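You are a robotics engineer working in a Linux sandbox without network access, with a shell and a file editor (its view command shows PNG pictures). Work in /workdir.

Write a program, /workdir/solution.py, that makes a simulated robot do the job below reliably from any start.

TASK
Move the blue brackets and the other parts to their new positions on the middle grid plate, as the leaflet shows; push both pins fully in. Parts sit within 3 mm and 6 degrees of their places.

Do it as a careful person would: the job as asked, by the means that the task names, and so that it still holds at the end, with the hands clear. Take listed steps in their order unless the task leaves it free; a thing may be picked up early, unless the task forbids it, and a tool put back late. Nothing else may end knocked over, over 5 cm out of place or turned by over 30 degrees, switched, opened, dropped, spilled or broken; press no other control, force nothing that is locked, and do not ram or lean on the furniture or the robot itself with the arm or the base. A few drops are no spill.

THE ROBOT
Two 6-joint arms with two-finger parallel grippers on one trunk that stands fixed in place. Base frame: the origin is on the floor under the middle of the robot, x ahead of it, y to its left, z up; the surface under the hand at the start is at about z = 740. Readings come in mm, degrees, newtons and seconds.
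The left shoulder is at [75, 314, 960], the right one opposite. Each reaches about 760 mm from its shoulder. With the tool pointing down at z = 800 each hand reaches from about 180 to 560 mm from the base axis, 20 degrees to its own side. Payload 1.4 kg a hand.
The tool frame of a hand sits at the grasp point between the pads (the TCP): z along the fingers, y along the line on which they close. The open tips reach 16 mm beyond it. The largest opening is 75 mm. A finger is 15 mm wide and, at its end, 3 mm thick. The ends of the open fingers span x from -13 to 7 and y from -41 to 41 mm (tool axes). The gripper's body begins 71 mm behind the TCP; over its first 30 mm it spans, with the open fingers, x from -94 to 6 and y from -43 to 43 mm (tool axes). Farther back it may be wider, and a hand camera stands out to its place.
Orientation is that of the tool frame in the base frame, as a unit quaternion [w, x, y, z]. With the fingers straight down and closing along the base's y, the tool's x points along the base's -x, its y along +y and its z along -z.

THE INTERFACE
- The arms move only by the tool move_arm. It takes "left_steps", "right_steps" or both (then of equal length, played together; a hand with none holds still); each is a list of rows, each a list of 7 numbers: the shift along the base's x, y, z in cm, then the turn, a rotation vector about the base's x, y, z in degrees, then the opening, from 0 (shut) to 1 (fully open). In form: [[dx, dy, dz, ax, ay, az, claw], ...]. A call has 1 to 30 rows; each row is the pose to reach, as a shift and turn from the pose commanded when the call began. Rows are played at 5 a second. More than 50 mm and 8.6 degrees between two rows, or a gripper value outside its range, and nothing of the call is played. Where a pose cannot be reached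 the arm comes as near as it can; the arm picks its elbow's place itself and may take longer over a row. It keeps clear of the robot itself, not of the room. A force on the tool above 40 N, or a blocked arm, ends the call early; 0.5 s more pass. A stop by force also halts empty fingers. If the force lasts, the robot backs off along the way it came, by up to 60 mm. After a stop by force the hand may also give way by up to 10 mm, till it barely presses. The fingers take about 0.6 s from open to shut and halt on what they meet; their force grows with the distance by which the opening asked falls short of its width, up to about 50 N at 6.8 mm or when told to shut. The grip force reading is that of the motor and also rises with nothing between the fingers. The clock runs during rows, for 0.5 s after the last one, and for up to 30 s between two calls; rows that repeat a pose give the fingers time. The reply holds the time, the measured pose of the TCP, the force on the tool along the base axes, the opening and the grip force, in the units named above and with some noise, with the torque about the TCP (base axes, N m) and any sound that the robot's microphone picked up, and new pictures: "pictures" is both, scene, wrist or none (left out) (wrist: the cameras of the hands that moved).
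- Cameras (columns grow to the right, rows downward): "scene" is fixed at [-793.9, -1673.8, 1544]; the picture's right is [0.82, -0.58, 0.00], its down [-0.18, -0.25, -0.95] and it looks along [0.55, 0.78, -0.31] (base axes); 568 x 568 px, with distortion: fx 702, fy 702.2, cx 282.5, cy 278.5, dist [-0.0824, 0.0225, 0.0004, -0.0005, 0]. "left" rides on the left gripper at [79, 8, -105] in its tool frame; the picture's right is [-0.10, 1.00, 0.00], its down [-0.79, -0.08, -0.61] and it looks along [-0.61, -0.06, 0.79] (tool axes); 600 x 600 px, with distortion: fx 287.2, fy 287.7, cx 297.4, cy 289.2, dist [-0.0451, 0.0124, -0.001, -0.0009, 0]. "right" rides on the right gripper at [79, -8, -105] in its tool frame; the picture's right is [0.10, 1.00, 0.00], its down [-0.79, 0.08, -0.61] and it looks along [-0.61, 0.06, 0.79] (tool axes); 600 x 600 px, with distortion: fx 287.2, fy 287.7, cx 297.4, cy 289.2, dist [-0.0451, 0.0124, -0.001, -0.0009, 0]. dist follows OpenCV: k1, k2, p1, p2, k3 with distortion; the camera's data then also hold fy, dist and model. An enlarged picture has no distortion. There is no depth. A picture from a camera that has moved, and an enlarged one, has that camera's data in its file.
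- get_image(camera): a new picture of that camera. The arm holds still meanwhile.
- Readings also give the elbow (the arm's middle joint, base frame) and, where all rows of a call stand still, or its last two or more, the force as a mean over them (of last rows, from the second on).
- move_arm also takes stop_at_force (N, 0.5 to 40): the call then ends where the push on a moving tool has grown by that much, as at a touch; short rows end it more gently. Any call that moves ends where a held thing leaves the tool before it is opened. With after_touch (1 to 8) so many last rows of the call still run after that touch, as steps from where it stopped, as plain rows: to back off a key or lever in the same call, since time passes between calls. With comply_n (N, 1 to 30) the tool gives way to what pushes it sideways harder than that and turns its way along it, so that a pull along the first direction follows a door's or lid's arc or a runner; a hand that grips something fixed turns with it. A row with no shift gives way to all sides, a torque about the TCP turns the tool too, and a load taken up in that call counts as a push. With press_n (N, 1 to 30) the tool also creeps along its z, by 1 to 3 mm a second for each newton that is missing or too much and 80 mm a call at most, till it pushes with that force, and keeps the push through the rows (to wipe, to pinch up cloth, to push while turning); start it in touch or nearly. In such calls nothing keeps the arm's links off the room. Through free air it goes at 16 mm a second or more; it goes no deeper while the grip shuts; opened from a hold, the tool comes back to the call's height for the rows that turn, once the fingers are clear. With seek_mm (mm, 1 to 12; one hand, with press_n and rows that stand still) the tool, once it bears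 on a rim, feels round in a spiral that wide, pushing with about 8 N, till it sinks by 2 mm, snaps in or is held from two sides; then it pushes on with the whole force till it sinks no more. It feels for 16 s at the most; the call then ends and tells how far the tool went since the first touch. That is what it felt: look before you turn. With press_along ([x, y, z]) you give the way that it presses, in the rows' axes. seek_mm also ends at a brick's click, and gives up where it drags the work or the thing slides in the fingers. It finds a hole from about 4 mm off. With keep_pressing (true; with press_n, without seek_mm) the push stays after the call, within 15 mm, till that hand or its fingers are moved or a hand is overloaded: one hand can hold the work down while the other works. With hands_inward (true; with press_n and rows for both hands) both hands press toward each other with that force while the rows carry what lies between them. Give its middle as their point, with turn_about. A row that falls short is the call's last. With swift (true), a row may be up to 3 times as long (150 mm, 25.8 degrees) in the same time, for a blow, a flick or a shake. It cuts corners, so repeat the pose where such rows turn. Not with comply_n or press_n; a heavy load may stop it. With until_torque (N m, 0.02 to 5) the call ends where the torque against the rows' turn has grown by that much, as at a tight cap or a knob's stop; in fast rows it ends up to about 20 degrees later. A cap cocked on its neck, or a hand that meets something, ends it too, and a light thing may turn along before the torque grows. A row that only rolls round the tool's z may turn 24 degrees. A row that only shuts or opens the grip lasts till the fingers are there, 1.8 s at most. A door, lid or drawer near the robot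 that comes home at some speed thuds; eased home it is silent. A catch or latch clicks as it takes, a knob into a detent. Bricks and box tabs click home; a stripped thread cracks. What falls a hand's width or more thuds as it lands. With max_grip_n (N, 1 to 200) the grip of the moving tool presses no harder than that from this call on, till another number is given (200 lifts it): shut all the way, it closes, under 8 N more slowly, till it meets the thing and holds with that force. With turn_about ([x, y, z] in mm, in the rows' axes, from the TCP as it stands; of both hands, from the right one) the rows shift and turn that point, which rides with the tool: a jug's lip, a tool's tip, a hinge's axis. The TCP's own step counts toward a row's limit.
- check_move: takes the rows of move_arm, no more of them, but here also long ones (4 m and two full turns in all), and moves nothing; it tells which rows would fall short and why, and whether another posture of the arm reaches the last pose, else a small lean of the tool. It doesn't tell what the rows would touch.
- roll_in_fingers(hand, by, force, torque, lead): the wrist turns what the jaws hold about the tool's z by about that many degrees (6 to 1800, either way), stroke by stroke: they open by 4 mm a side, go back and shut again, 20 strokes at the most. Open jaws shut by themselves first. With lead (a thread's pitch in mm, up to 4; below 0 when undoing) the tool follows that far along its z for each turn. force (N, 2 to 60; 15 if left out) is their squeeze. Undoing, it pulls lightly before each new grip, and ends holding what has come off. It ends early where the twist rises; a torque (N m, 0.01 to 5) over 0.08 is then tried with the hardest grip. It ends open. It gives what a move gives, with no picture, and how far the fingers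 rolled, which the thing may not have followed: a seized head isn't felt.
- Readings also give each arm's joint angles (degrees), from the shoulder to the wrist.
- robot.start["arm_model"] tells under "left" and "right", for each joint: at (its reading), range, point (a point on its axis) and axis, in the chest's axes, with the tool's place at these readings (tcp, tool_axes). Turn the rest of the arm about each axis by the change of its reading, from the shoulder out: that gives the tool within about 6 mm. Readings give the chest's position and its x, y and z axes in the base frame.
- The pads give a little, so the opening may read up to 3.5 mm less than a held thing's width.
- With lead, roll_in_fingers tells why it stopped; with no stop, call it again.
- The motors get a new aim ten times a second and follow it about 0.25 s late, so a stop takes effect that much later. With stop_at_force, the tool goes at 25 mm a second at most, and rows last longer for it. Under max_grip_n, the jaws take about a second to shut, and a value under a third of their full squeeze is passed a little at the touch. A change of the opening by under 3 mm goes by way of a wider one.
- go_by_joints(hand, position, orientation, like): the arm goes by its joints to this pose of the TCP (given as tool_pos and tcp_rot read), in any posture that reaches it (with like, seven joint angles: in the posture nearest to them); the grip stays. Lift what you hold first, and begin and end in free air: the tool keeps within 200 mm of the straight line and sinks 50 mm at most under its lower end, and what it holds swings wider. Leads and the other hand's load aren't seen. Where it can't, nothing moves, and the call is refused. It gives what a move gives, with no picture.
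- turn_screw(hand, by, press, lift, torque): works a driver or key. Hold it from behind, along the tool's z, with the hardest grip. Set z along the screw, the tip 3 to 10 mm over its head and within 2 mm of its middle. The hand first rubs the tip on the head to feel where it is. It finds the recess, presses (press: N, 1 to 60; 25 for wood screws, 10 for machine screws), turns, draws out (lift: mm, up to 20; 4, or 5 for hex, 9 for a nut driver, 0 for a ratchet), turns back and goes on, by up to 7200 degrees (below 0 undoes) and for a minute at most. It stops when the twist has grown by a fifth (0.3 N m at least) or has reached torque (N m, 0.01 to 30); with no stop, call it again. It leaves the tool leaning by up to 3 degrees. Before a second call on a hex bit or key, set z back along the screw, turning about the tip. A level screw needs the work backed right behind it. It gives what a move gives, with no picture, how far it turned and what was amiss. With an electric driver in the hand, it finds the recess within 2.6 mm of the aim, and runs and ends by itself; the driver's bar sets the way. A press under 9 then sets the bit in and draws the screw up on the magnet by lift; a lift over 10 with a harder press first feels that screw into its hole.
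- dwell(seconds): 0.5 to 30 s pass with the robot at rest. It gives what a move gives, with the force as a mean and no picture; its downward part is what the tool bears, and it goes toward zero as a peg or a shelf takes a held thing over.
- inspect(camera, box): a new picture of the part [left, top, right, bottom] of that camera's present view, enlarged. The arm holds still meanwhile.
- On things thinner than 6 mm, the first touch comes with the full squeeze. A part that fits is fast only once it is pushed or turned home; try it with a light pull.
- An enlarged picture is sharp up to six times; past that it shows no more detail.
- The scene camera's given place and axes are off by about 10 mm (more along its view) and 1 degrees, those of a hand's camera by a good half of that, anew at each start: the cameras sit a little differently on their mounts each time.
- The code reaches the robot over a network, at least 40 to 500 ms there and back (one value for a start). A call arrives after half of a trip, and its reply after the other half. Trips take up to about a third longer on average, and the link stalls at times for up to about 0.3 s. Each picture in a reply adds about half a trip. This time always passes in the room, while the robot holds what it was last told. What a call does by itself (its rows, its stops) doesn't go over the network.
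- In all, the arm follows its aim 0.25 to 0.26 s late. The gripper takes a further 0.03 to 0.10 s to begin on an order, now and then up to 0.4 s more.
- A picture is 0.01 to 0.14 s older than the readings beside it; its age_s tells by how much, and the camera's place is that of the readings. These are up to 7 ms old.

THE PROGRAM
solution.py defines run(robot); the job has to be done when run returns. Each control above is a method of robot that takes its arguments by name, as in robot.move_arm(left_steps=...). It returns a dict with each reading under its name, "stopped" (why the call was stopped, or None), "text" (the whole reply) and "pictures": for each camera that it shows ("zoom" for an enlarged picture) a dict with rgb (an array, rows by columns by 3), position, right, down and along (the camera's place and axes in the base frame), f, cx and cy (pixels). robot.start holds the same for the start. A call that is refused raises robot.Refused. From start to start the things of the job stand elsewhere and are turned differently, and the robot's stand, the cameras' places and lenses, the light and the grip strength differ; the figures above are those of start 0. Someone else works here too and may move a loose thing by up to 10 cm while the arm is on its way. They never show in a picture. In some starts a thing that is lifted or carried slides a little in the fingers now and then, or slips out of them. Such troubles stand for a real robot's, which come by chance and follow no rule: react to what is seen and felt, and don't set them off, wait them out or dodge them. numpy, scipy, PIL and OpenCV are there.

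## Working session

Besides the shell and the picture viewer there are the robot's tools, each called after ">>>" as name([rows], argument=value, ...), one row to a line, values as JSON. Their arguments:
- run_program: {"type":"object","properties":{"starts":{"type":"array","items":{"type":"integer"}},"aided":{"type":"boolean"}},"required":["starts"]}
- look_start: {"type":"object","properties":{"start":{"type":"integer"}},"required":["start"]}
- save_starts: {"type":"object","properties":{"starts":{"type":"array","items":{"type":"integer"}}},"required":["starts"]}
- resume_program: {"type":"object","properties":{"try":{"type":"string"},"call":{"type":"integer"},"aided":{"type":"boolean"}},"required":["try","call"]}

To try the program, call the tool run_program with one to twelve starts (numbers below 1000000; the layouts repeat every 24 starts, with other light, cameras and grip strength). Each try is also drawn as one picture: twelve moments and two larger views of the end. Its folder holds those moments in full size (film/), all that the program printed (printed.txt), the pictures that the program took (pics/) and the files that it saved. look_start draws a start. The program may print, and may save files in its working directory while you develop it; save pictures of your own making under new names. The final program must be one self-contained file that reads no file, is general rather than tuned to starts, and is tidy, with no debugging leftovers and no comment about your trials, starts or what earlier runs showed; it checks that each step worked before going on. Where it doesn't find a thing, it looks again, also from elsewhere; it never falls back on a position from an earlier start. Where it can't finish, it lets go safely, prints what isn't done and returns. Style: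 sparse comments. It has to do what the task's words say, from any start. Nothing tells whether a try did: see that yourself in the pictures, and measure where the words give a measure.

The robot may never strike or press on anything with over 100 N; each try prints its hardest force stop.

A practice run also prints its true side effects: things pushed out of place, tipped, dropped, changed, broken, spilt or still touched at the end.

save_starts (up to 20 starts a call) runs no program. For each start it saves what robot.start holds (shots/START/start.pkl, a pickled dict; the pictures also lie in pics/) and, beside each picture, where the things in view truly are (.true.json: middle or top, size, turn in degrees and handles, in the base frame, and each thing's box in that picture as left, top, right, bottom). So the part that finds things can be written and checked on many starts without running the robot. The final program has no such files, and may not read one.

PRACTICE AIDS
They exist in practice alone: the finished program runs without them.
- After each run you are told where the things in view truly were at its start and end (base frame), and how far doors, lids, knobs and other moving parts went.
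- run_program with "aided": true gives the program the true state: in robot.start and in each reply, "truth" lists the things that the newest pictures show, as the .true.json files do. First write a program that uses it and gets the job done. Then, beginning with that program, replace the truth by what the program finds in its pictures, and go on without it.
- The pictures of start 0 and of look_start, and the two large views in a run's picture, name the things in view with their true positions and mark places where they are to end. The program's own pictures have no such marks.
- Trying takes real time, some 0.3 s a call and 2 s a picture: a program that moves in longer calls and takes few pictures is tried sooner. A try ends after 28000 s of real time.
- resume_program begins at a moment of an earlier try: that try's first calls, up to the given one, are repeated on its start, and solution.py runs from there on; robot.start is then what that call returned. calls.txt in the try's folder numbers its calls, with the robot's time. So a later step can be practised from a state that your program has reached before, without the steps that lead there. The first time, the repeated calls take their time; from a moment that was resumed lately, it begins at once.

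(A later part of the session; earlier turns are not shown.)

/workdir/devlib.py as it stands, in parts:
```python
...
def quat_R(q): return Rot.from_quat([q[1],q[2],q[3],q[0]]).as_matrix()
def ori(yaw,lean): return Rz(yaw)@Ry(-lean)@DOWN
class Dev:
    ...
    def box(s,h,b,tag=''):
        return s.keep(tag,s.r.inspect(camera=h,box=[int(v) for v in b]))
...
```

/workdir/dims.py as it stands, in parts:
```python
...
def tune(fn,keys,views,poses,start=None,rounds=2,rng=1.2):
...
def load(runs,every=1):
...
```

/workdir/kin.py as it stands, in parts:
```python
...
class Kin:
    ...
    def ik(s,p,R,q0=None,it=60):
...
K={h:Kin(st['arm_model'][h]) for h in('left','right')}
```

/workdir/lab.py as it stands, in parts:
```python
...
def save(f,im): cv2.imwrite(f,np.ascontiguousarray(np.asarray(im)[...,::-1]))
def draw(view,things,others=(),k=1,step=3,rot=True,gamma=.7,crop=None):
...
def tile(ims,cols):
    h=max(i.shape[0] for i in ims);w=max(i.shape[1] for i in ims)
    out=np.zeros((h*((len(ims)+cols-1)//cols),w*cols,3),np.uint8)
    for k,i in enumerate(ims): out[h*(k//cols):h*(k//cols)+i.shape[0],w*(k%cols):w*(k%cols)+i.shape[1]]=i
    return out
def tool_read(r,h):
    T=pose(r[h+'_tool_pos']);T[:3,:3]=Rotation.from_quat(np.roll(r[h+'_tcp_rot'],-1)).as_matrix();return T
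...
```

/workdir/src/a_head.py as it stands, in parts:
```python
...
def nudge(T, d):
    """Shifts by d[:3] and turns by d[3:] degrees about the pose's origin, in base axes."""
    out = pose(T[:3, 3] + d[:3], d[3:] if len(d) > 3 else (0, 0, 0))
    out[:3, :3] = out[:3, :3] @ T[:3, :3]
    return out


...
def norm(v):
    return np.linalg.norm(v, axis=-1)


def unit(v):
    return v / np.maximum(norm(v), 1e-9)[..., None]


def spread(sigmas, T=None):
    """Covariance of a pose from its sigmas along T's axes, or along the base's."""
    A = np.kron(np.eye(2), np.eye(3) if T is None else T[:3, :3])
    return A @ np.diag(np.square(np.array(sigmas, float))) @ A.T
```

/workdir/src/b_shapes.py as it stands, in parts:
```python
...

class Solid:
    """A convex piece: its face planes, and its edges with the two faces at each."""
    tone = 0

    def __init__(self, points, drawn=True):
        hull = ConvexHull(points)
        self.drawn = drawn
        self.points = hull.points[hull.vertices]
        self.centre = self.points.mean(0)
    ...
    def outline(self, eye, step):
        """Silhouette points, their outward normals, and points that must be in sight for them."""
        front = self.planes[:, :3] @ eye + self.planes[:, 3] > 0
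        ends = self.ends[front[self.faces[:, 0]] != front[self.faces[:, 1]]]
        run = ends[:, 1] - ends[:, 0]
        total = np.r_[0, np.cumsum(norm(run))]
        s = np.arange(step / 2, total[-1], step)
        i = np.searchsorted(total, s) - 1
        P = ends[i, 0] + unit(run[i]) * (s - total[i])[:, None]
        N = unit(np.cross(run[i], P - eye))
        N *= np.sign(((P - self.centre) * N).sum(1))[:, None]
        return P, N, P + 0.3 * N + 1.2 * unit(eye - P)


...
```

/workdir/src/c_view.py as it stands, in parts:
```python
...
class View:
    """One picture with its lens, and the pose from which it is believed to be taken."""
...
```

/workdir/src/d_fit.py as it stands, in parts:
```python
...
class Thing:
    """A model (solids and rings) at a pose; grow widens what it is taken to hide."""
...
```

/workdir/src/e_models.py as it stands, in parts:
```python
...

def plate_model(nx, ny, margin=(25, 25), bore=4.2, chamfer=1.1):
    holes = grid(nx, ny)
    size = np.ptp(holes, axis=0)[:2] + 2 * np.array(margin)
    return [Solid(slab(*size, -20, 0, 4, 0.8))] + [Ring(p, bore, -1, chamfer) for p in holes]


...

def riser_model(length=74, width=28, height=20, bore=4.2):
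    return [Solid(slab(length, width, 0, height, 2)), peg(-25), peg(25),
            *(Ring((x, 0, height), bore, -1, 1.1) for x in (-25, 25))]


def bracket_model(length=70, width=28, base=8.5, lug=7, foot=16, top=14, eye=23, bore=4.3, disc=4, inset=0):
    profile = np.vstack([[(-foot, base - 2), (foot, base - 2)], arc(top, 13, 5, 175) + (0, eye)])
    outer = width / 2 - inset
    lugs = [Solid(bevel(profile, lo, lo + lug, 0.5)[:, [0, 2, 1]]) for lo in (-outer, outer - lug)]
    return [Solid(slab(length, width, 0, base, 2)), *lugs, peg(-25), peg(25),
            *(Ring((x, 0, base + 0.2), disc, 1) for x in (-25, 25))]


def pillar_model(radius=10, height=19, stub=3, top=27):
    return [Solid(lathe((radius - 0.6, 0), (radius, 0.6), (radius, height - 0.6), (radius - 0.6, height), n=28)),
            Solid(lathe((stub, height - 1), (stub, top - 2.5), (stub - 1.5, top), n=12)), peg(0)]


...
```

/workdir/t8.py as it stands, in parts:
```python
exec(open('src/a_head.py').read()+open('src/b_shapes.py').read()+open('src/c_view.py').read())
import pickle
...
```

View /workdir/pics/a.png

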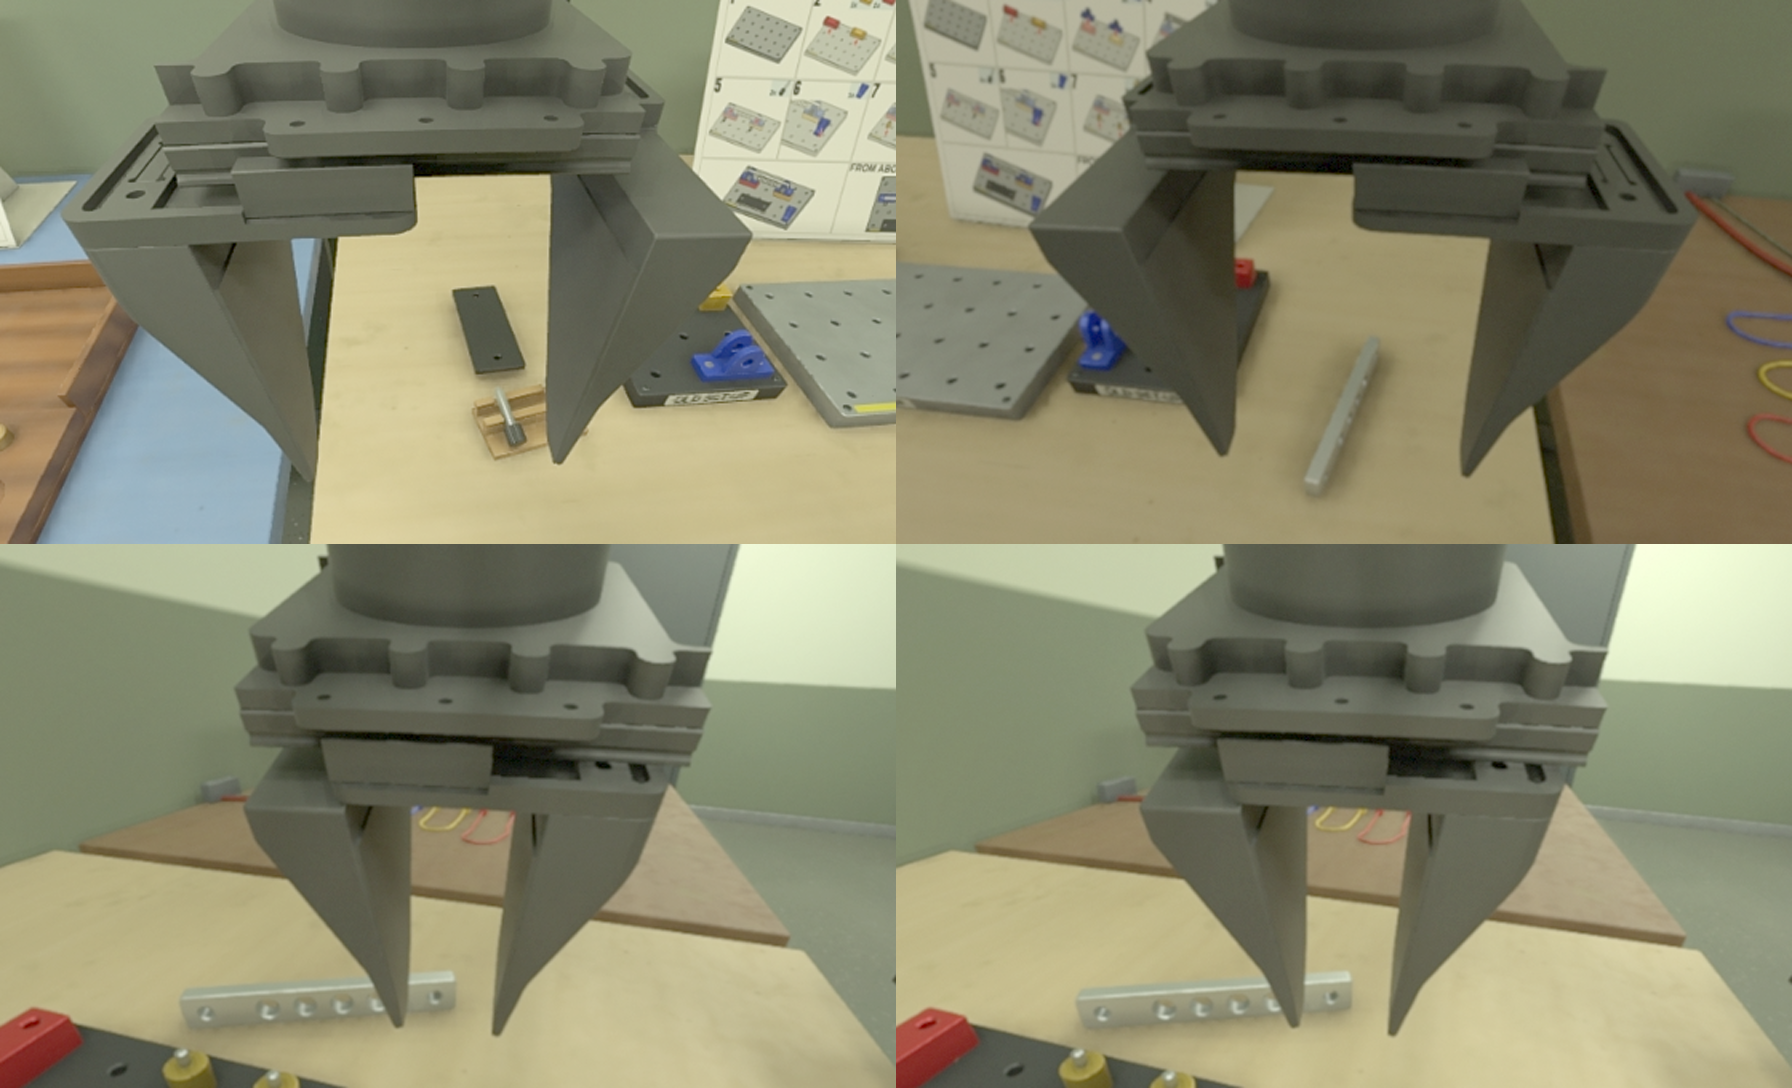

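```bash
cd /workdir && sed -i 's/def plate_model(nx, ny, margin=(25, 25), bore=4.2, chamfer=1.1)/def plate_model(nx, ny, margin=(24.9, 24.9), bore=4.2, chamfer=1.2)/; s/height=20, bore=4.2/height=20, bore=4.1/; s/base=8.5, lug=7, foot=16, top=14, eye=23/base=9, lug=7, foot=17, top=14, eye=23.1/; s/radius=10, height=19/radius=10, height=18.2/' src/e_models.py && cat > fing.py <<'E'
exec(open('dims.py').read().split("if __name__")[0])
def finger_model(w=75,t0=3.,x0=-5.,n0=7.,z0=16.,z1=-5.,t1=6.8,x1=-25.,t2=20.,x2=-53.,n2=7.,dw=0.):
    def sec(z,t,xf,xn,s): return box((xf,xn),(s*(w+dw)/2,s*((w+dw)/2+t)),[z])
    S=[]
    for s in(-1,1):
        a,b,c=sec(z0,t0,x0,n0,s),sec(z1,t1,x1,7,s),sec(-34,t2,x2,n2,s)
        top=sec(-62,32,-97,8,s)
        S+=[Solid(np.vstack([a,b])),Solid(np.vstack([b,c])),Solid(np.vstack([c+(0,0,1),top,top*(1,1,0)+(0,0,-47)+[[22*(p[0]<0),0,0] for p in top]]),False)]
    S.append(Solid(box((-97,12),(-70,70),(-130,-52)),False))
    return S
VS=[]
for s in range(24):
    st=pickle.load(open(f'shots/{s}/start.pkl','rb'))
    for h in('left','right'):
        v=View(st['pictures'][h]);v.T=v.M=inv(tool_read(st,h))@v.read;v.h=h;VS.append(v)
if __name__=='__main__':
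  p={}
  for it in range(4):
    m=finger_model(**p);N=[];sup=[]
    for v in VS:
        v.T=v.M
        f=Fit(v,[Thing('f',m,np.eye(4))],[],v.eye,spread([3.5,3.5,6,.6,.6,.6],v.T),step=3);v.T=inv(f.move)@v.M
        N.append(gap(v.T,v.M));sup.append(f.support)
    N=np.array(N);print(np.round(np.sort(sup)[:8],2),np.mean(sup))
    for k in(0,1):print(' mean',N[k::2].mean(0),'sd',N[k::2].std(0))
    save('pics/a.png',tile([draw(v,[Thing('f',m,np.eye(4))],k=2,crop=((0,0,-5),750))[150:600] for v in VS[4:10]],2))
    if it<3: p=tune(finger_model,['t0','x0','z1','t1','x1','t2','x2'],[(v,[]) for v in VS[:24]],lambda v:[np.eye(4)],p,rounds=1,rng=2.5/(1+it/2))
E
time python3 fing.py
```

```text
Traceback (most recent call last):
  File "/workdir/fing.py", line 1, in <module>
    exec(open('dims.py').read().split("if __name__")[0])
    ~~~~^^^^^^^^^^^^^^^^^^^^^^^^^^^^^^^^^^^^^^^^^^^^^^^^
  File "<string>", line 1
    exec(open('t9.py').read().split("
                                    ^
SyntaxError: unterminated string literal (detected at line 1)

real	0m0.031s
user	0m0.019s
sys	0m0.012s
```

View /workdir/pics/a.png

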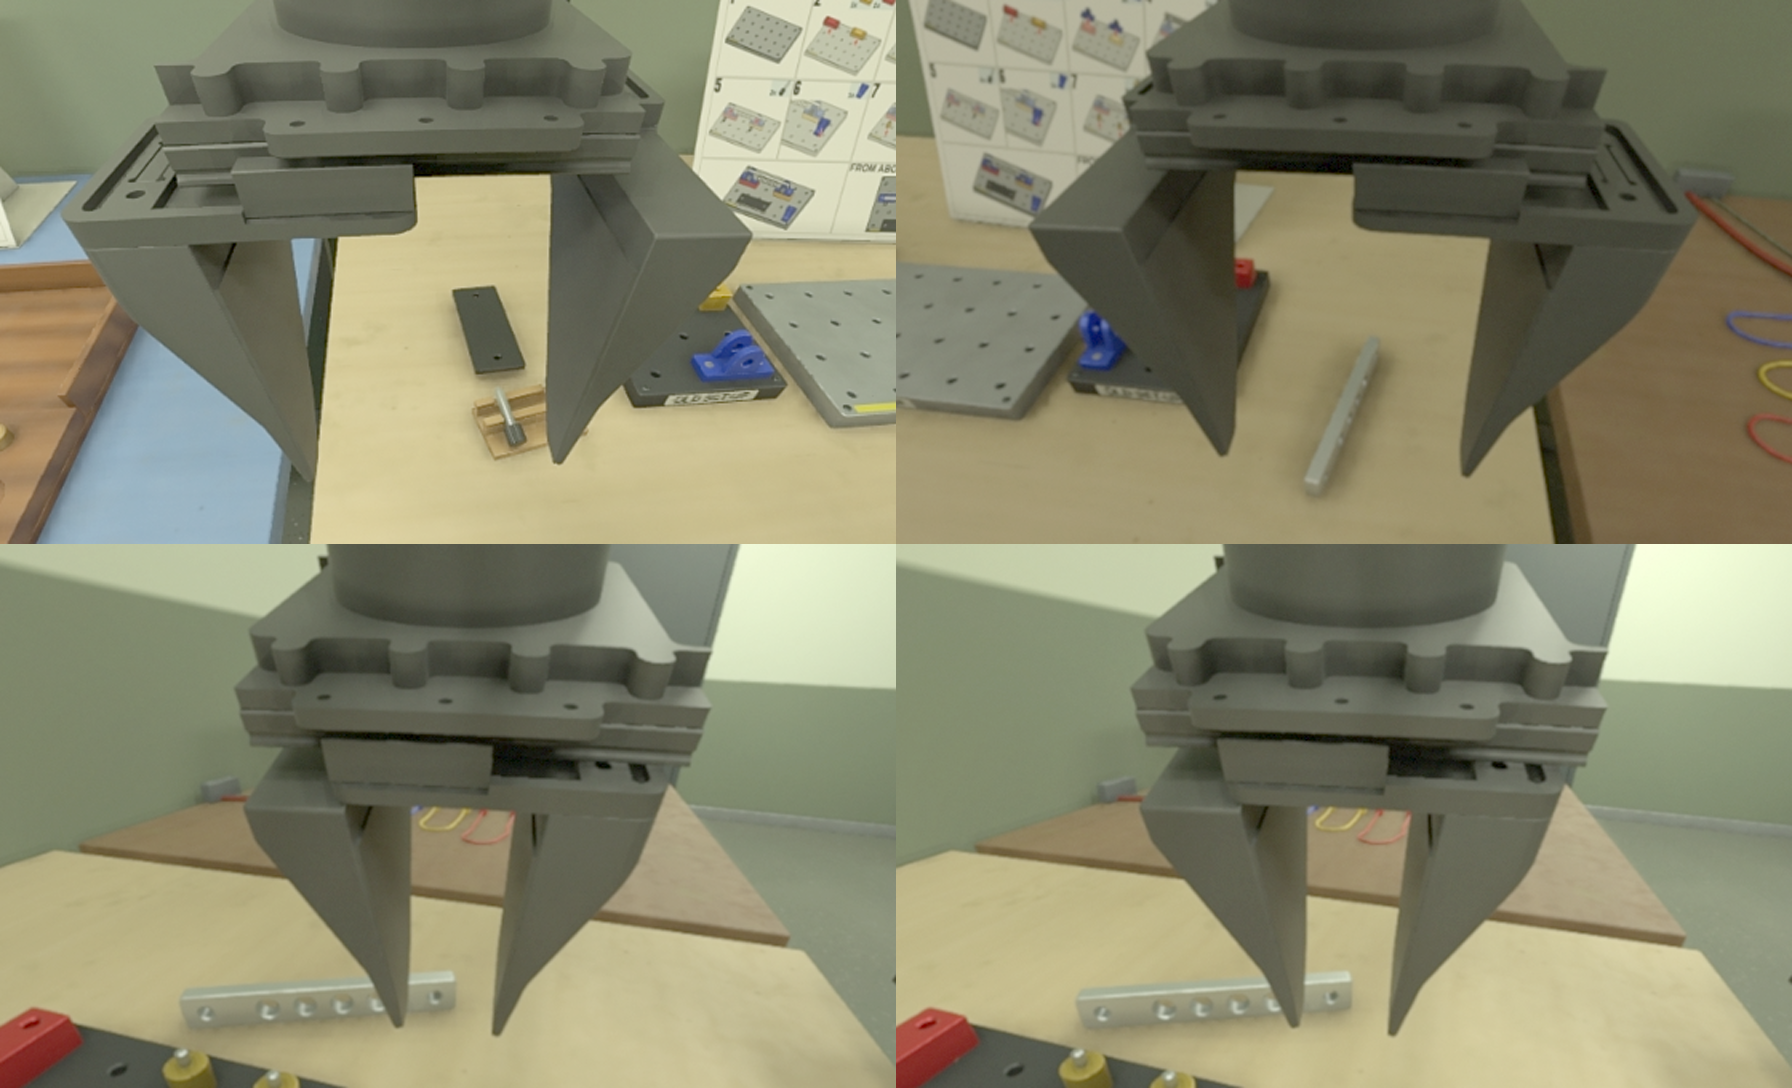

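```bash
cd /workdir && sed -i '1s/.*/exec(open("dims.py").read().split("\\nif __name__")[0])/' fing.py && time python3 fing.py
```

```text
[0.5  0.51 0.52 0.52 0.54 0.54 0.55 0.56] 0.5914487291048661
 mean [ 2.46  0.83  2.47  0.03 -0.84  0.05] sd [4.73 3.14 5.25 0.46 0.55 0.49]
 mean [ 4.12 -0.49  1.33 -0.37 -0.59  0.23] sd [5.44 2.83 5.21 0.57 0.54 0.55]
finger_model {'t0': 3.27, 'x0': -5.33, 'z1': -5.52, 't1': 6.94, 'x1': -23.64, 't2': 19.75, 'x2': -50.88} 0.483
[0.53 0.56 0.56 0.57 0.57 0.57 0.58 0.58] 0.6327760863129912
 mean [ 2.66  0.81  2.23  0.13 -0.85 -0.03] sd [4.69 3.17 5.31 0.33 0.37 0.31]
 mean [ 4.68 -0.71  1.14 -0.43 -0.73  0.2 ] sd [5.29 2.83 5.32 0.4  0.47 0.33]
finger_model {'t0': 3.48, 'x0': -5.32, 'z1': -5.9, 't1': 7.09, 'x1': -22.72, 't2': 19.43, 'x2': -49.61} 0.521
[0.6  0.61 0.61 0.61 0.62 0.63 0.64 0.64] 0.669487589997308
 mean [ 2.7   0.82  1.61  0.18 -0.74 -0.09] sd [4.68 3.13 5.35 0.32 0.22 0.32]
 mean [ 4.87 -0.75  0.7  -0.39 -0.7   0.14] sd [5.48 2.86 5.29 0.29 0.32 0.27]
finger_model {'t0': 3.6, 'x0': -5.12, 'z1': -6.15, 't1': 7.23, 'x1': -22.11, 't2': 19.18, 'x2': -48.68} 0.547
[0.61 0.62 0.62 0.64 0.64 0.65 0.66 0.66] 0.6846297709392989
 mean [ 2.53  0.74  0.89  0.15 -0.55 -0.11] sd [4.67 3.05 5.37 0.31 0.2  0.34]
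 mean [ 4.72 -0.71  0.12 -0.35 -0.53  0.13] sd [5.56 2.87 5.33 0.27 0.31 0.27]
real	0m24.470s
user	0m34.124s
sys	0m1.849s
```

View /workdir/pics/a.png

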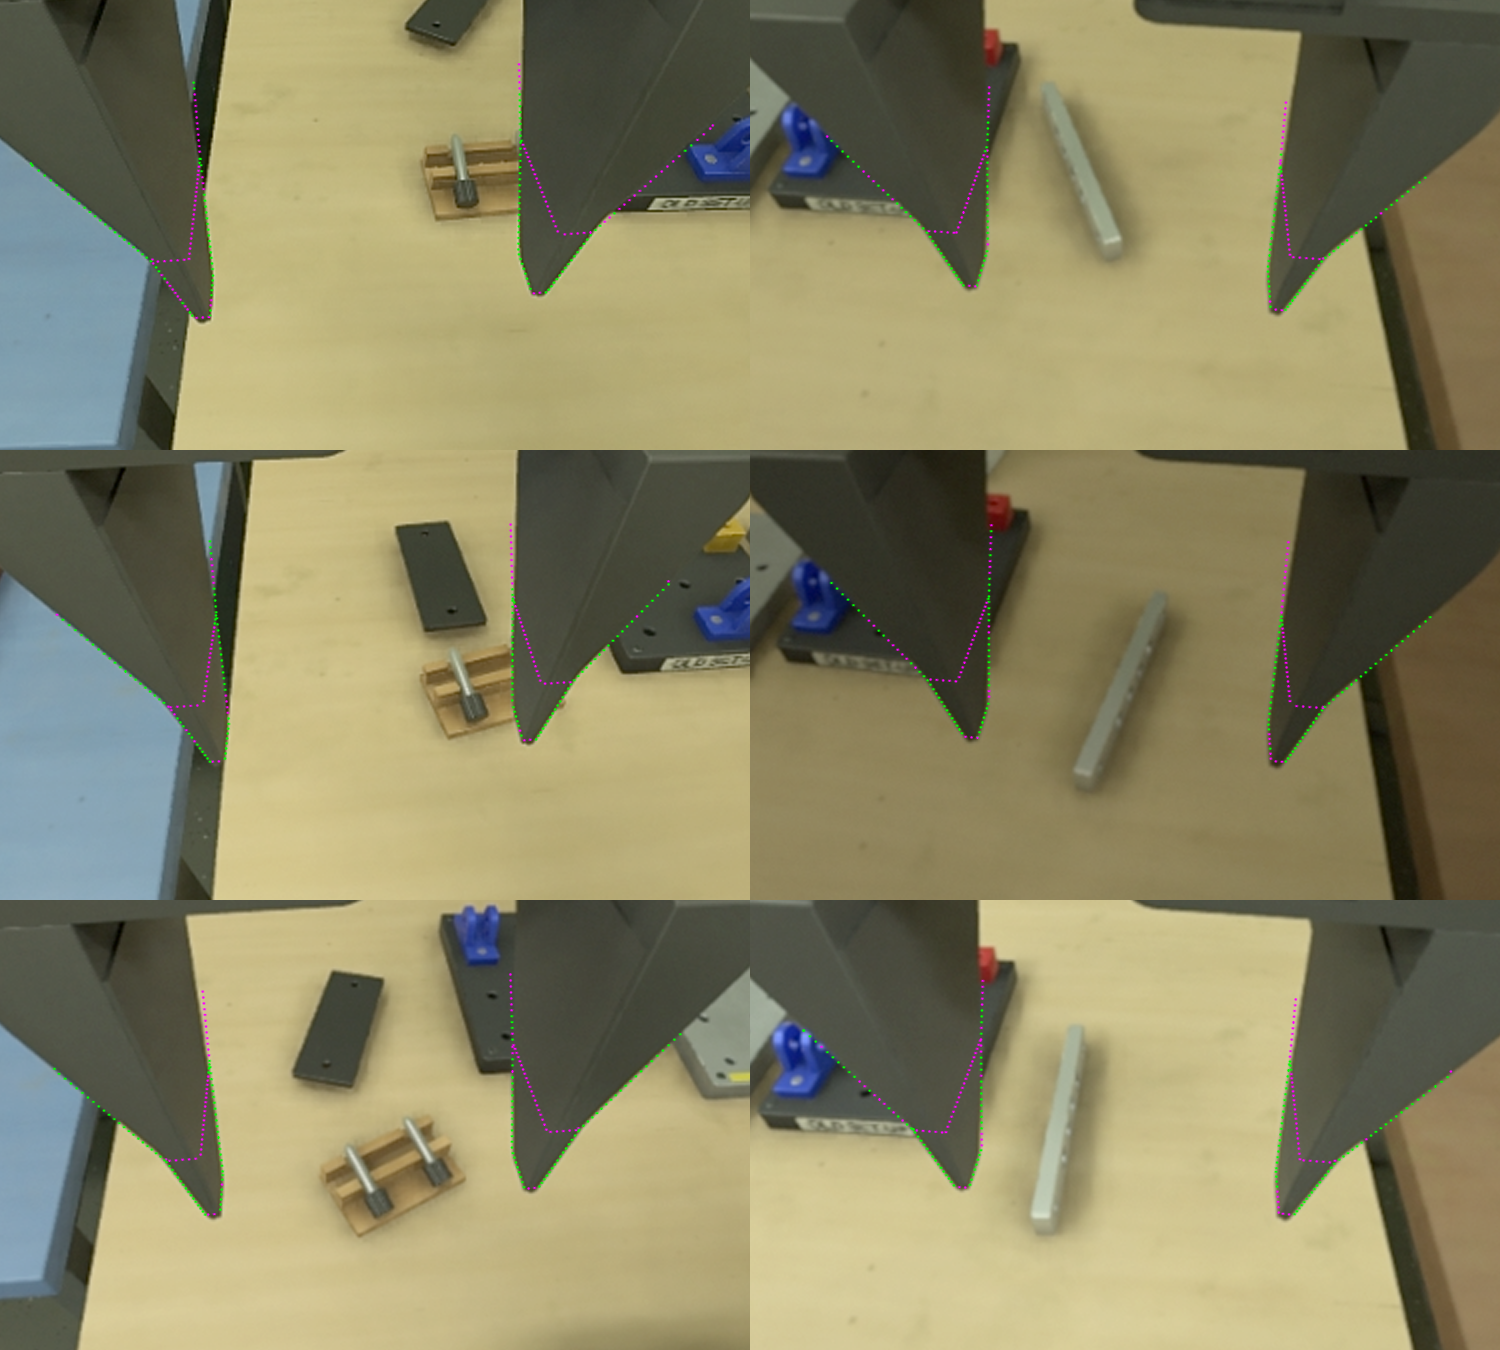

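```bash
cd /workdir && python3 - <<'E'
s=open('src/b_shapes.py').read()
s=s.replace('''        ends = self.ends[front[self.faces[:, 0]] != front[self.faces[:, 1]]]
        run = ends[:, 1] - ends[:, 0]
        total = np.r_[0, np.cumsum(norm(run))]
        s = np.arange(step / 2, total[-1], step)
        i = np.searchsorted(total, s) - 1
        P = ends[i, 0] + unit(run[i]) * (s - total[i])[:, None]
        N = unit(np.cross(run[i], P - eye))
        N *= np.sign(((P - self.centre) * N).sum(1))[:, None]
        return P, N, P + 0.3 * N + 1.2 * unit(eye - P)
''','''        return trace(self.ends[front[self.faces[:, 0]] != front[self.faces[:, 1]]], self.centre, eye, step)


class Wire:
    """A run of edges that is always seen as a silhouette."""
    drawn, tone = True, 0

    def __init__(self, points):
        self.centre = points.mean(0)
        self.ends = np.stack([points[:-1], points[1:]], 1)

    def outline(self, eye, step):
        return trace(self.ends, self.centre, eye, step)
''')
s=s.replace('''class Solid:''','''def trace(ends, inner, eye, step):
    """Points along edges, their outward normals, and points that must be in sight for them."""
    run = ends[:, 1] - ends[:, 0]
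    total = np.r_[0, np.cumsum(norm(run))]
    s = np.arange(step / 2, total[-1], step)
    i = np.searchsorted(total, s) - 1
    P = ends[i, 0] + unit(run[i]) * (s - total[i])[:, None]
    N = unit(np.cross(run[i], P - eye))
    N *= np.sign(((P - inner) * N).sum(1))[:, None]
    return P, N, P + 0.3 * N + 1.2 * unit(eye - P)


class Solid:''')
s=s.replace('''        """Silhouette points, their outward normals, and points that must be in sight for them."""\n''','')
open('src/b_shapes.py','w').write(s)
s=open('fing.py').read()
a=s.index('def finger_model');b=s.index('VS=[]')
s=s[:a]+'''def finger_model(w=75,t0=3.,x0=-7.,n0=4.5,z0=16.,z1=-6.,t1=7.2,t2=19.,x2=-50.,dx=0.,c=0.):
    return [Wire(np.array([(n0,s*(w/2+t2),-34),(n0,s*(w/2+t1),z1),(n0,s*(w/2+t0),z0),(n0,s*(w/2+c),z0),(x0,s*w/2,z0),(x2,s*w/2,-34)])+(dx,0,0)) for s in(-1,1)]
'''+s[b:]
s=s.replace("range(4):","range(7):").replace("if it<3: p=tune(finger_model,['t0','x0','z1','t1','x1','t2','x2']","for v in VS: v.T=nudge(v.T,-N.mean(0)*[1,0,1,0,1,0]*.7)\n    if it<6: p=tune(finger_model,['dx','t0','x0','z1','t1','t2','x2','c']").replace("spread([3.5,3.5,6,.6,.6,.6]","spread([3,3,7,.45,.45,.45]")
open('fing.py','w').write(s)
E
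time python3 fing.py
```

```text
[0.65 0.68 0.69 0.69 0.7  0.7  0.71 0.72] 0.7534037014357482
 mean [-0.57  0.6   1.6   0.15 -0.45 -0.16] sd [5.17 3.26 5.34 0.3  0.32 0.3 ]
 mean [ 1.66 -0.57  0.47 -0.28 -0.48  0.14] sd [5.62 2.97 5.52 0.29 0.39 0.22]
finger_model {'dx': 0.16, 't0': 3.3, 'x0': -6.51, 'z1': -7.09, 't1': 7.23, 't2': 18.59, 'x2': -48.02, 'c': -0.42} 0.643
[0.74 0.76 0.76 0.76 0.76 0.76 0.78 0.78] 0.8127846789305709
 mean [-0.72  0.58  0.7   0.16 -0.25 -0.16] sd [4.9  3.17 5.51 0.29 0.16 0.31]
 mean [ 1.48 -0.48 -0.3  -0.28 -0.21  0.18] sd [5.56 2.88 5.38 0.24 0.26 0.24]
finger_model {'dx': 0.22, 't0': 3.42, 'x0': -7.0, 'z1': -7.5, 't1': 7.28, 't2': 18.36, 'x2': -46.65, 'c': -0.47} 0.7
[0.79 0.8  0.82 0.82 0.83 0.83 0.84 0.84] 0.863437549631677
 mean [-1.06  0.55  0.15  0.11 -0.   -0.15] sd [4.7  3.15 5.29 0.28 0.19 0.31]
 mean [ 0.97 -0.41 -0.58 -0.25  0.08  0.19] sd [5.54 2.85 5.39 0.24 0.26 0.23]
finger_model {'dx': 0.27, 't0': 3.39, 'x0': -7.57, 'z1': -7.63, 't1': 7.32, 't2': 18.25, 'x2': -45.69, 'c': -0.55} 0.732
[0.81 0.84 0.85 0.85 0.86 0.86 0.86 0.86] 0.8941417919063609
 mean [-1.21  0.59  0.21  0.1   0.06 -0.11] sd [4.62 3.16 5.32 0.28 0.23 0.3 ]
 mean [ 0.84 -0.46 -0.52 -0.25  0.13  0.15] sd [5.5  2.9  5.38 0.25 0.26 0.21]
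finger_model {'dx': 0.32, 't0': 3.34, 'x0': -7.95, 'z1': -7.83, 't1': 7.36, 't2': 18.19, 'x2': -45.01, 'c': -0.56} 0.752
[0.83 0.85 0.86 0.86 0.87 0.87 0.87 0.88] 0.9096082272711395
 mean [-1.18  0.66  0.25  0.1   0.04 -0.06] sd [4.57 3.2  5.32 0.28 0.25 0.29]
 mean [ 0.91 -0.56 -0.47 -0.25  0.1   0.09] sd [5.48 2.94 5.39 0.25 0.26 0.19]
finger_model {'dx': 0.36, 't0': 3.29, 'x0': -8.26, 'z1': -8.01, 't1': 7.39, 't2': 18.15, 'x2': -44.44, 'c': -0.56} 0.765
[0.85 0.85 0.86 0.86 0.86 0.87 0.88 0.88] 0.9200468565018859
 mean [-1.11  0.74  0.27  0.1   0.   -0.02] sd [4.56 3.24 5.32 0.28 0.25 0.29]
 mean [ 1.01 -0.65 -0.41 -0.25  0.04  0.03] sd [5.49 2.95 5.38 0.25 0.26 0.19]
finger_model {'dx': 0.4, 't0': 3.24, 'x0': -8.47, 'z1': -8.21, 't1': 7.42, 't2': 18.11, 'x2': -44.0, 'c': -0.53} 0.773
[0.86 0.86 0.87 0.88 0.88 0.88 0.89 0.89] 0.9296930768304539
 mean [-1.02  0.77  0.26  0.1  -0.05  0.01] sd [4.54 3.24 5.33 0.27 0.26 0.29]
 mean [ 1.1  -0.71 -0.41 -0.25 -0.01 -0.01] sd [5.47 2.98 5.38 0.25 0.26 0.18]
real	0m28.800s
user	0m40.865s
sys	0m1.626s
```

```bash
cd /workdir && cat > t13.py <<'E'
exec(open('lab.py').read())
from kin import K,quat_R
from devlib import ori
for run,h in(('009_start3','left'),('009_start10','right')):
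    log=pickle.load(open(f'runs/{run}/log.pkl','rb'));k=K[h]
    lines=open(f'runs/{run}/calls.txt').read().split('\n')
    st=pickle.load(open('shots/%s/start.pkl'%run.split('start')[1],'rb'))
    # replay of the commanded pose
    s=1 if h=='left' else -1
    L=[([430,300,930],0,0),([500,290,870],0,15),([560,290,860],0,25),([540,200,880],-20,25),([480,120,900],-20,15),([500,100,840],-30,25),([480,140,840],-90,15),([500,60,850],-80,30),([520,120,840],70,-20),([500,50,840],80,-25),([450,150,860],60,0),([480,60,830],0,25),([450,250,900],-60,10)]
    n0=0 if s>0 else 89
    last=st if s>0 else log[n0-1][1]
    cp=np.array(st[h+'_tool_pos']);cR=quat_R(st[h+'_tcp_rot']);n=n0
    tg=[(np.array(p)*[1,s,1]+[0,0 if s>0 else 40,0],ori(y*s,l)) for p,y,l in L for _ in(0,1)]+[(np.array([500,100 if s>0 else -40,840.]),ori(-30*s,25))]*2
    def show(r,tag):
        q=np.array(r[h+'_joint angles'])[[0,1,3,4,5,6]]
        qm=k.ik(np.array(r[h+'_tool_pos']),quat_R(r[h+'_tcp_rot']),q)[0];qc=k.ik(cp,cR,q)[0]
        global pq,pc
        if n>n0 and(n-n0<14 or tag.startswith('step') and n-n0<68): print(tag[:5],'dcmd',(qc-pc).round(2),'moved',(qm-pq).round(2),'lag',(qc-qm).round(2))
        pq,pc=qm,qc
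    for p,R in tg:
        cp=cp+p-last[h+'_tool_pos'];cR=R@quat_R(last[h+'_tcp_rot']).T@cR;last=log[n][1];show(last,log[n][0]);n+=1
    for ax in range(3):
        for stp in [1,1,1,1,1,1,-1,-1,-1,-1,-1,-1,-1,-1,-1,-1,1,1,1,1]:
            cp=cp+np.eye(3)[ax]*stp;last=log[n][1];show(last,log[n][0]);n+=1
    break
E
python3 t13.py
```

```text
cal dcmd [-0.13  0.61 -0.83  0.68  0.11  0.21] moved [-0.16  0.82 -1.36  1.12  0.    0.07] lag [-0.1   0.4  -0.3   0.24  0.23  0.36]
 dcmd [  1.34   3.3    7.86 -26.27   0.42   1.42] moved [  1.17   3.09   8.29 -26.42   0.58   1.68] lag [ 0.08  0.61 -0.72  0.38  0.07  0.1 ]
cal dcmd [ 0.17  0.2  -0.3   0.03 -0.13 -0.27] moved [ 0.15  0.36 -0.43  0.18  0.01 -0.08] lag [ 0.1   0.45 -0.59  0.23 -0.06 -0.1 ]
 dcmd [ -0.07   5.01  -4.56 -10.63   0.06  -0.36] moved [ 0.16  5.18 -5.02 -9.94  0.1  -0.26] lag [-0.13  0.28 -0.12 -0.47 -0.11 -0.2 ]
cal dcmd [-0.22 -0.18  0.53 -0.75 -0.06 -0.09] moved [-0.18  0.05  0.41 -0.81 -0.05 -0.06] lag [-0.16  0.05 -0.   -0.4  -0.12 -0.23]
 dcmd [ 9.91 -3.55  1.01  2.77 -4.3  -9.13] moved [ 9.86 -3.31  0.95  2.36 -3.97 -9.21] lag [-0.11 -0.18  0.06  0.   -0.46 -0.15]
cal dcmd [ 0.11 -0.19 -0.02  0.41 -0.26  0.11] moved [ 0.07 -0.12  0.02  0.21 -0.33  0.02] lag [-0.06 -0.25  0.02  0.2  -0.38 -0.06]
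 dcmd [12.04  0.92 -7.87 16.74  4.63 11.15] moved [11.83  0.65 -7.86 16.57  4.13 10.8 ] lag [0.14 0.02 0.02 0.36 0.11 0.29]
cal dcmd [ 0.18  0.29 -0.05  0.25  0.46  0.34] moved [0.2  0.19 0.07 0.4  0.38 0.27] lag [ 0.12  0.13 -0.1   0.21  0.19  0.37]
 dcmd [  0.87   0.04  15.62 -25.76  -3.19  -8.4 ] moved [  0.8   -0.01  15.59 -25.45  -2.7   -7.87] lag [ 0.19  0.18 -0.07 -0.09 -0.3  -0.16]
cal dcmd [ 0.05  0.08  0.01 -0.29 -0.55 -0.53] moved [ 0.06  0.38 -0.33 -0.02 -0.67 -0.4 ] lag [ 0.19 -0.11  0.27 -0.36 -0.17 -0.29]
 dcmd [ -3.32   3.74  -8.86  24.65 -11.48 -63.35] moved [ -3.07   3.65  -8.71  24.26 -11.58 -63.23] lag [-0.06 -0.02  0.12  0.03 -0.08 -0.41]
cal dcmd [-0.21 -0.09  0.22 -0.1   0.2  -0.06] moved [-0.28 -0.16  0.63 -0.29  0.02 -0.31] lag [ 0.01  0.05 -0.28  0.21  0.1  -0.17]
step0 dcmd [-0.05  0.2  -0.34  0.14 -0.02 -0.05] moved [-0.    0.3  -0.29 -0.15  0.01 -0.03] lag [-0.09  0.48 -0.58  0.1   0.32  0.33]
step0 dcmd [-0.05  0.19 -0.33  0.14 -0.02 -0.05] moved [-0.06  0.4  -0.68  0.28 -0.03 -0.06] lag [-0.08  0.27 -0.23 -0.05  0.33  0.34]
step0 dcmd [-0.05  0.2  -0.34  0.14 -0.02 -0.05] moved [-0.03  0.19 -0.26 -0.15  0.05  0.08] lag [-0.1   0.28 -0.31  0.25  0.26  0.21]
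step0 dcmd [-0.05  0.2  -0.34  0.15 -0.02 -0.05] moved [-0.18  0.29 -0.53  0.13 -0.03 -0.06] lag [ 0.03  0.2  -0.12  0.26  0.27  0.22]
step0 dcmd [-0.05  0.2  -0.35  0.15 -0.02 -0.04] moved [-0.05  0.18 -0.33  0.04 -0.   -0.05] lag [ 0.03  0.22 -0.13  0.37  0.26  0.22]
step0 dcmd [-0.05  0.2  -0.34  0.15 -0.02 -0.05] moved [-0.04 -0.09  0.09 -0.12  0.02  0.07] lag [ 0.02  0.51 -0.57  0.63  0.21  0.11]
step0 dcmd [ 0.05 -0.2   0.34 -0.15  0.02  0.05] moved [ 0.03  0.01 -0.01  0.12 -0.01  0.03] lag [ 0.04  0.3  -0.21  0.37  0.24  0.13]
step0 dcmd [ 0.05 -0.2   0.34 -0.15  0.02  0.04] moved [ 0.09  0.04  0.06  0.15  0.09 -0.05] lag [0.01 0.06 0.08 0.07 0.17 0.23]
step0 dcmd [ 0.05 -0.2   0.34 -0.15  0.02  0.05] moved [ 0.01 -0.02  0.45 -0.08 -0.04  0.04] lag [ 0.05 -0.11 -0.04  0.01  0.24  0.24]
step0 dcmd [ 0.05 -0.2   0.34 -0.14  0.02  0.05] moved [ 0.01 -0.27  0.57 -0.09 -0.03  0.01] lag [ 0.1  -0.04 -0.27 -0.05  0.29  0.28]
step0 dcmd [ 0.05 -0.2   0.34 -0.14  0.02  0.05] moved [ 0.05 -0.18  0.3  -0.13  0.02  0.04] lag [ 0.1  -0.06 -0.24 -0.07  0.29  0.28]
step0 dcmd [ 0.05 -0.2   0.34 -0.14  0.02  0.05] moved [ 0.06 -0.12  0.33 -0.2   0.   -0.05] lag [ 0.09 -0.14 -0.23 -0.01  0.31  0.38]
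step0 dcmd [ 0.05 -0.2   0.33 -0.14  0.02  0.05] moved [ 0.07 -0.38  0.62 -0.25  0.03  0.06] lag [ 0.08  0.04 -0.51  0.1   0.31  0.36]
step0 dcmd [ 0.05 -0.2   0.33 -0.14  0.02  0.05] moved [ 0.01 -0.09  0.14 -0.04  0.    0.01] lag [ 0.12 -0.06 -0.32  0.    0.33  0.4 ]
step0 dcmd [ 0.05 -0.19  0.33 -0.14  0.02  0.05] moved [ 0.14 -0.15  0.25 -0.1   0.04  0.02] lag [ 0.03 -0.11 -0.24 -0.04  0.31  0.43]
step0 dcmd [ 0.05 -0.19  0.33 -0.14  0.02  0.05] moved [ 0.02 -0.15  0.24 -0.08  0.01  0.02] lag [ 0.06 -0.15 -0.14 -0.09  0.32  0.46]
step0 dcmd [-0.05  0.19 -0.33  0.14 -0.02 -0.05] moved [ 0.01  0.01 -0.01  0.01  0.    0.01] lag [-0.01  0.04 -0.46  0.04  0.3   0.4 ]
step0 dcmd [-0.05  0.19 -0.33  0.14 -0.02 -0.05] moved [-0.14  0.03 -0.25 -0.02 -0.11  0.  ] lag [ 0.08  0.2  -0.54  0.2   0.38  0.35]
step0 dcmd [-0.05  0.2  -0.33  0.14 -0.02 -0.05] moved [-0.04  0.06 -0.34  0.03  0.01 -0.07] lag [ 0.07  0.34 -0.53  0.31  0.35  0.37]
step0 dcmd [-0.05  0.2  -0.33  0.14 -0.02 -0.05] moved [-0.02  0.3  -0.53  0.12  0.01 -0.02] lag [ 0.04  0.23 -0.34  0.33  0.32  0.34]
step1 dcmd [-0.12 -0.09  0.15 -0.06 -0.05 -0.1 ] moved [-0.13 -0.11 -0.01 -0.1   0.01 -0.01] lag [ 0.05  0.26 -0.18  0.37  0.26  0.24]
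step1 dcmd [-0.12 -0.09  0.15 -0.06 -0.05 -0.11] moved [-0.13  0.01  0.23  0.11 -0.08  0.02] lag [ 0.06  0.17 -0.27  0.2   0.29  0.11]
step1 dcmd [-0.12 -0.08  0.14 -0.05 -0.05 -0.1 ] moved [ 0.01 -0.05  0.27 -0.09  0.1  -0.01] lag [-0.07  0.13 -0.4   0.24  0.15  0.02]
step1 dcmd [-0.12 -0.08  0.14 -0.05 -0.05 -0.11] moved [-0.18  0.04  0.    0.09 -0.06 -0.02] lag [-0.01  0.01 -0.26  0.09  0.16 -0.06]
step1 dcmd [-0.12 -0.08  0.14 -0.05 -0.05 -0.11] moved [-0.11 -0.04  0.23 -0.08 -0.06 -0.1 ] lag [-0.02 -0.03 -0.34  0.12  0.17 -0.07]
step1 dcmd [-0.12 -0.08  0.14 -0.05 -0.05 -0.11] moved [-0.11 -0.02  0.    0.02 -0.05 -0.1 ] lag [-0.02 -0.1  -0.2   0.05  0.17 -0.08]
step1 dcmd [ 0.12  0.08 -0.14  0.05  0.05  0.11] moved [-0. -0.  0. -0.  0. -0.] lag [ 0.09 -0.02 -0.35  0.1   0.22  0.03]
step1 dcmd [ 0.12  0.08 -0.14  0.05  0.05  0.11] moved [ 0.12 -0.07  0.07 -0.    0.05  0.11] lag [ 0.09  0.13 -0.55  0.16  0.21  0.02]
step1 dcmd [ 0.12  0.08 -0.14  0.05  0.05  0.11] moved [ 0.17  0.09 -0.26  0.05  0.17 -0.01] lag [ 0.03  0.12 -0.44  0.16  0.09  0.13]
step1 dcmd [ 0.12  0.09 -0.15  0.06  0.05  0.1 ] moved [ 0.04  0.02  0.02 -0.05 -0.12 -0.05] lag [ 0.11  0.19 -0.6   0.27  0.26  0.29]
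step1 dcmd [ 0.12  0.08 -0.14  0.05  0.05  0.1 ] moved [ 0.15 -0.05 -0.37  0.04 -0.    0.13] lag [ 0.07  0.32 -0.37  0.27  0.31  0.26]
step1 dcmd [ 0.12  0.09 -0.15  0.06  0.05  0.11] moved [ 0.09 -0.02 -0.07 -0.02  0.03 -0.03] lag [ 0.09  0.42 -0.45  0.36  0.32  0.39]
step1 dcmd [ 0.12  0.09 -0.15  0.06  0.05  0.1 ] moved [ 0.11  0.19 -0.29  0.11  0.02 -0.01] lag [ 0.1   0.33 -0.31  0.3   0.35  0.51]
step1 dcmd [ 0.11  0.09 -0.15  0.06  0.05  0.1 ] moved [ 0.17  0.    0.06 -0.2   0.08  0.13] lag [ 0.04  0.41 -0.51  0.56  0.32  0.48]
step1 dcmd [ 0.11  0.09 -0.15  0.06  0.05  0.1 ] moved [-0.    0.08 -0.05  0.1  -0.01  0.03] lag [ 0.16  0.42 -0.61  0.51  0.37  0.56]
step1 dcmd [ 0.11  0.09 -0.15  0.06  0.05  0.1 ] moved [ 0.12  0.29 -0.37  0.06 -0.06  0.14] lag [ 0.15  0.21 -0.39  0.51  0.48  0.53]
step1 dcmd [-0.11 -0.09  0.15 -0.06 -0.05 -0.1 ] moved [-0.05 -0.1   0.16 -0.17  0.02  0.06] lag [ 0.09  0.23 -0.4   0.63  0.41  0.36]
step1 dcmd [-0.11 -0.09  0.15 -0.06 -0.05 -0.1 ] moved [-0.02  0.02  0.11  0.23  0.02 -0.15] lag [-0.    0.12 -0.36  0.34  0.34  0.41]
step1 dcmd [-0.11 -0.09  0.15 -0.06 -0.05 -0.1 ] moved [-0.12  0.12 -0.16  0.05  0.    0.13] lag [ 0.01 -0.09 -0.05  0.23  0.29  0.17]
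step1 dcmd [-0.12 -0.09  0.15 -0.06 -0.05 -0.1 ] moved [-0.04 -0.1   0.17 -0.07 -0.02 -0.04] lag [-0.07 -0.07 -0.08  0.25  0.26  0.11]
```

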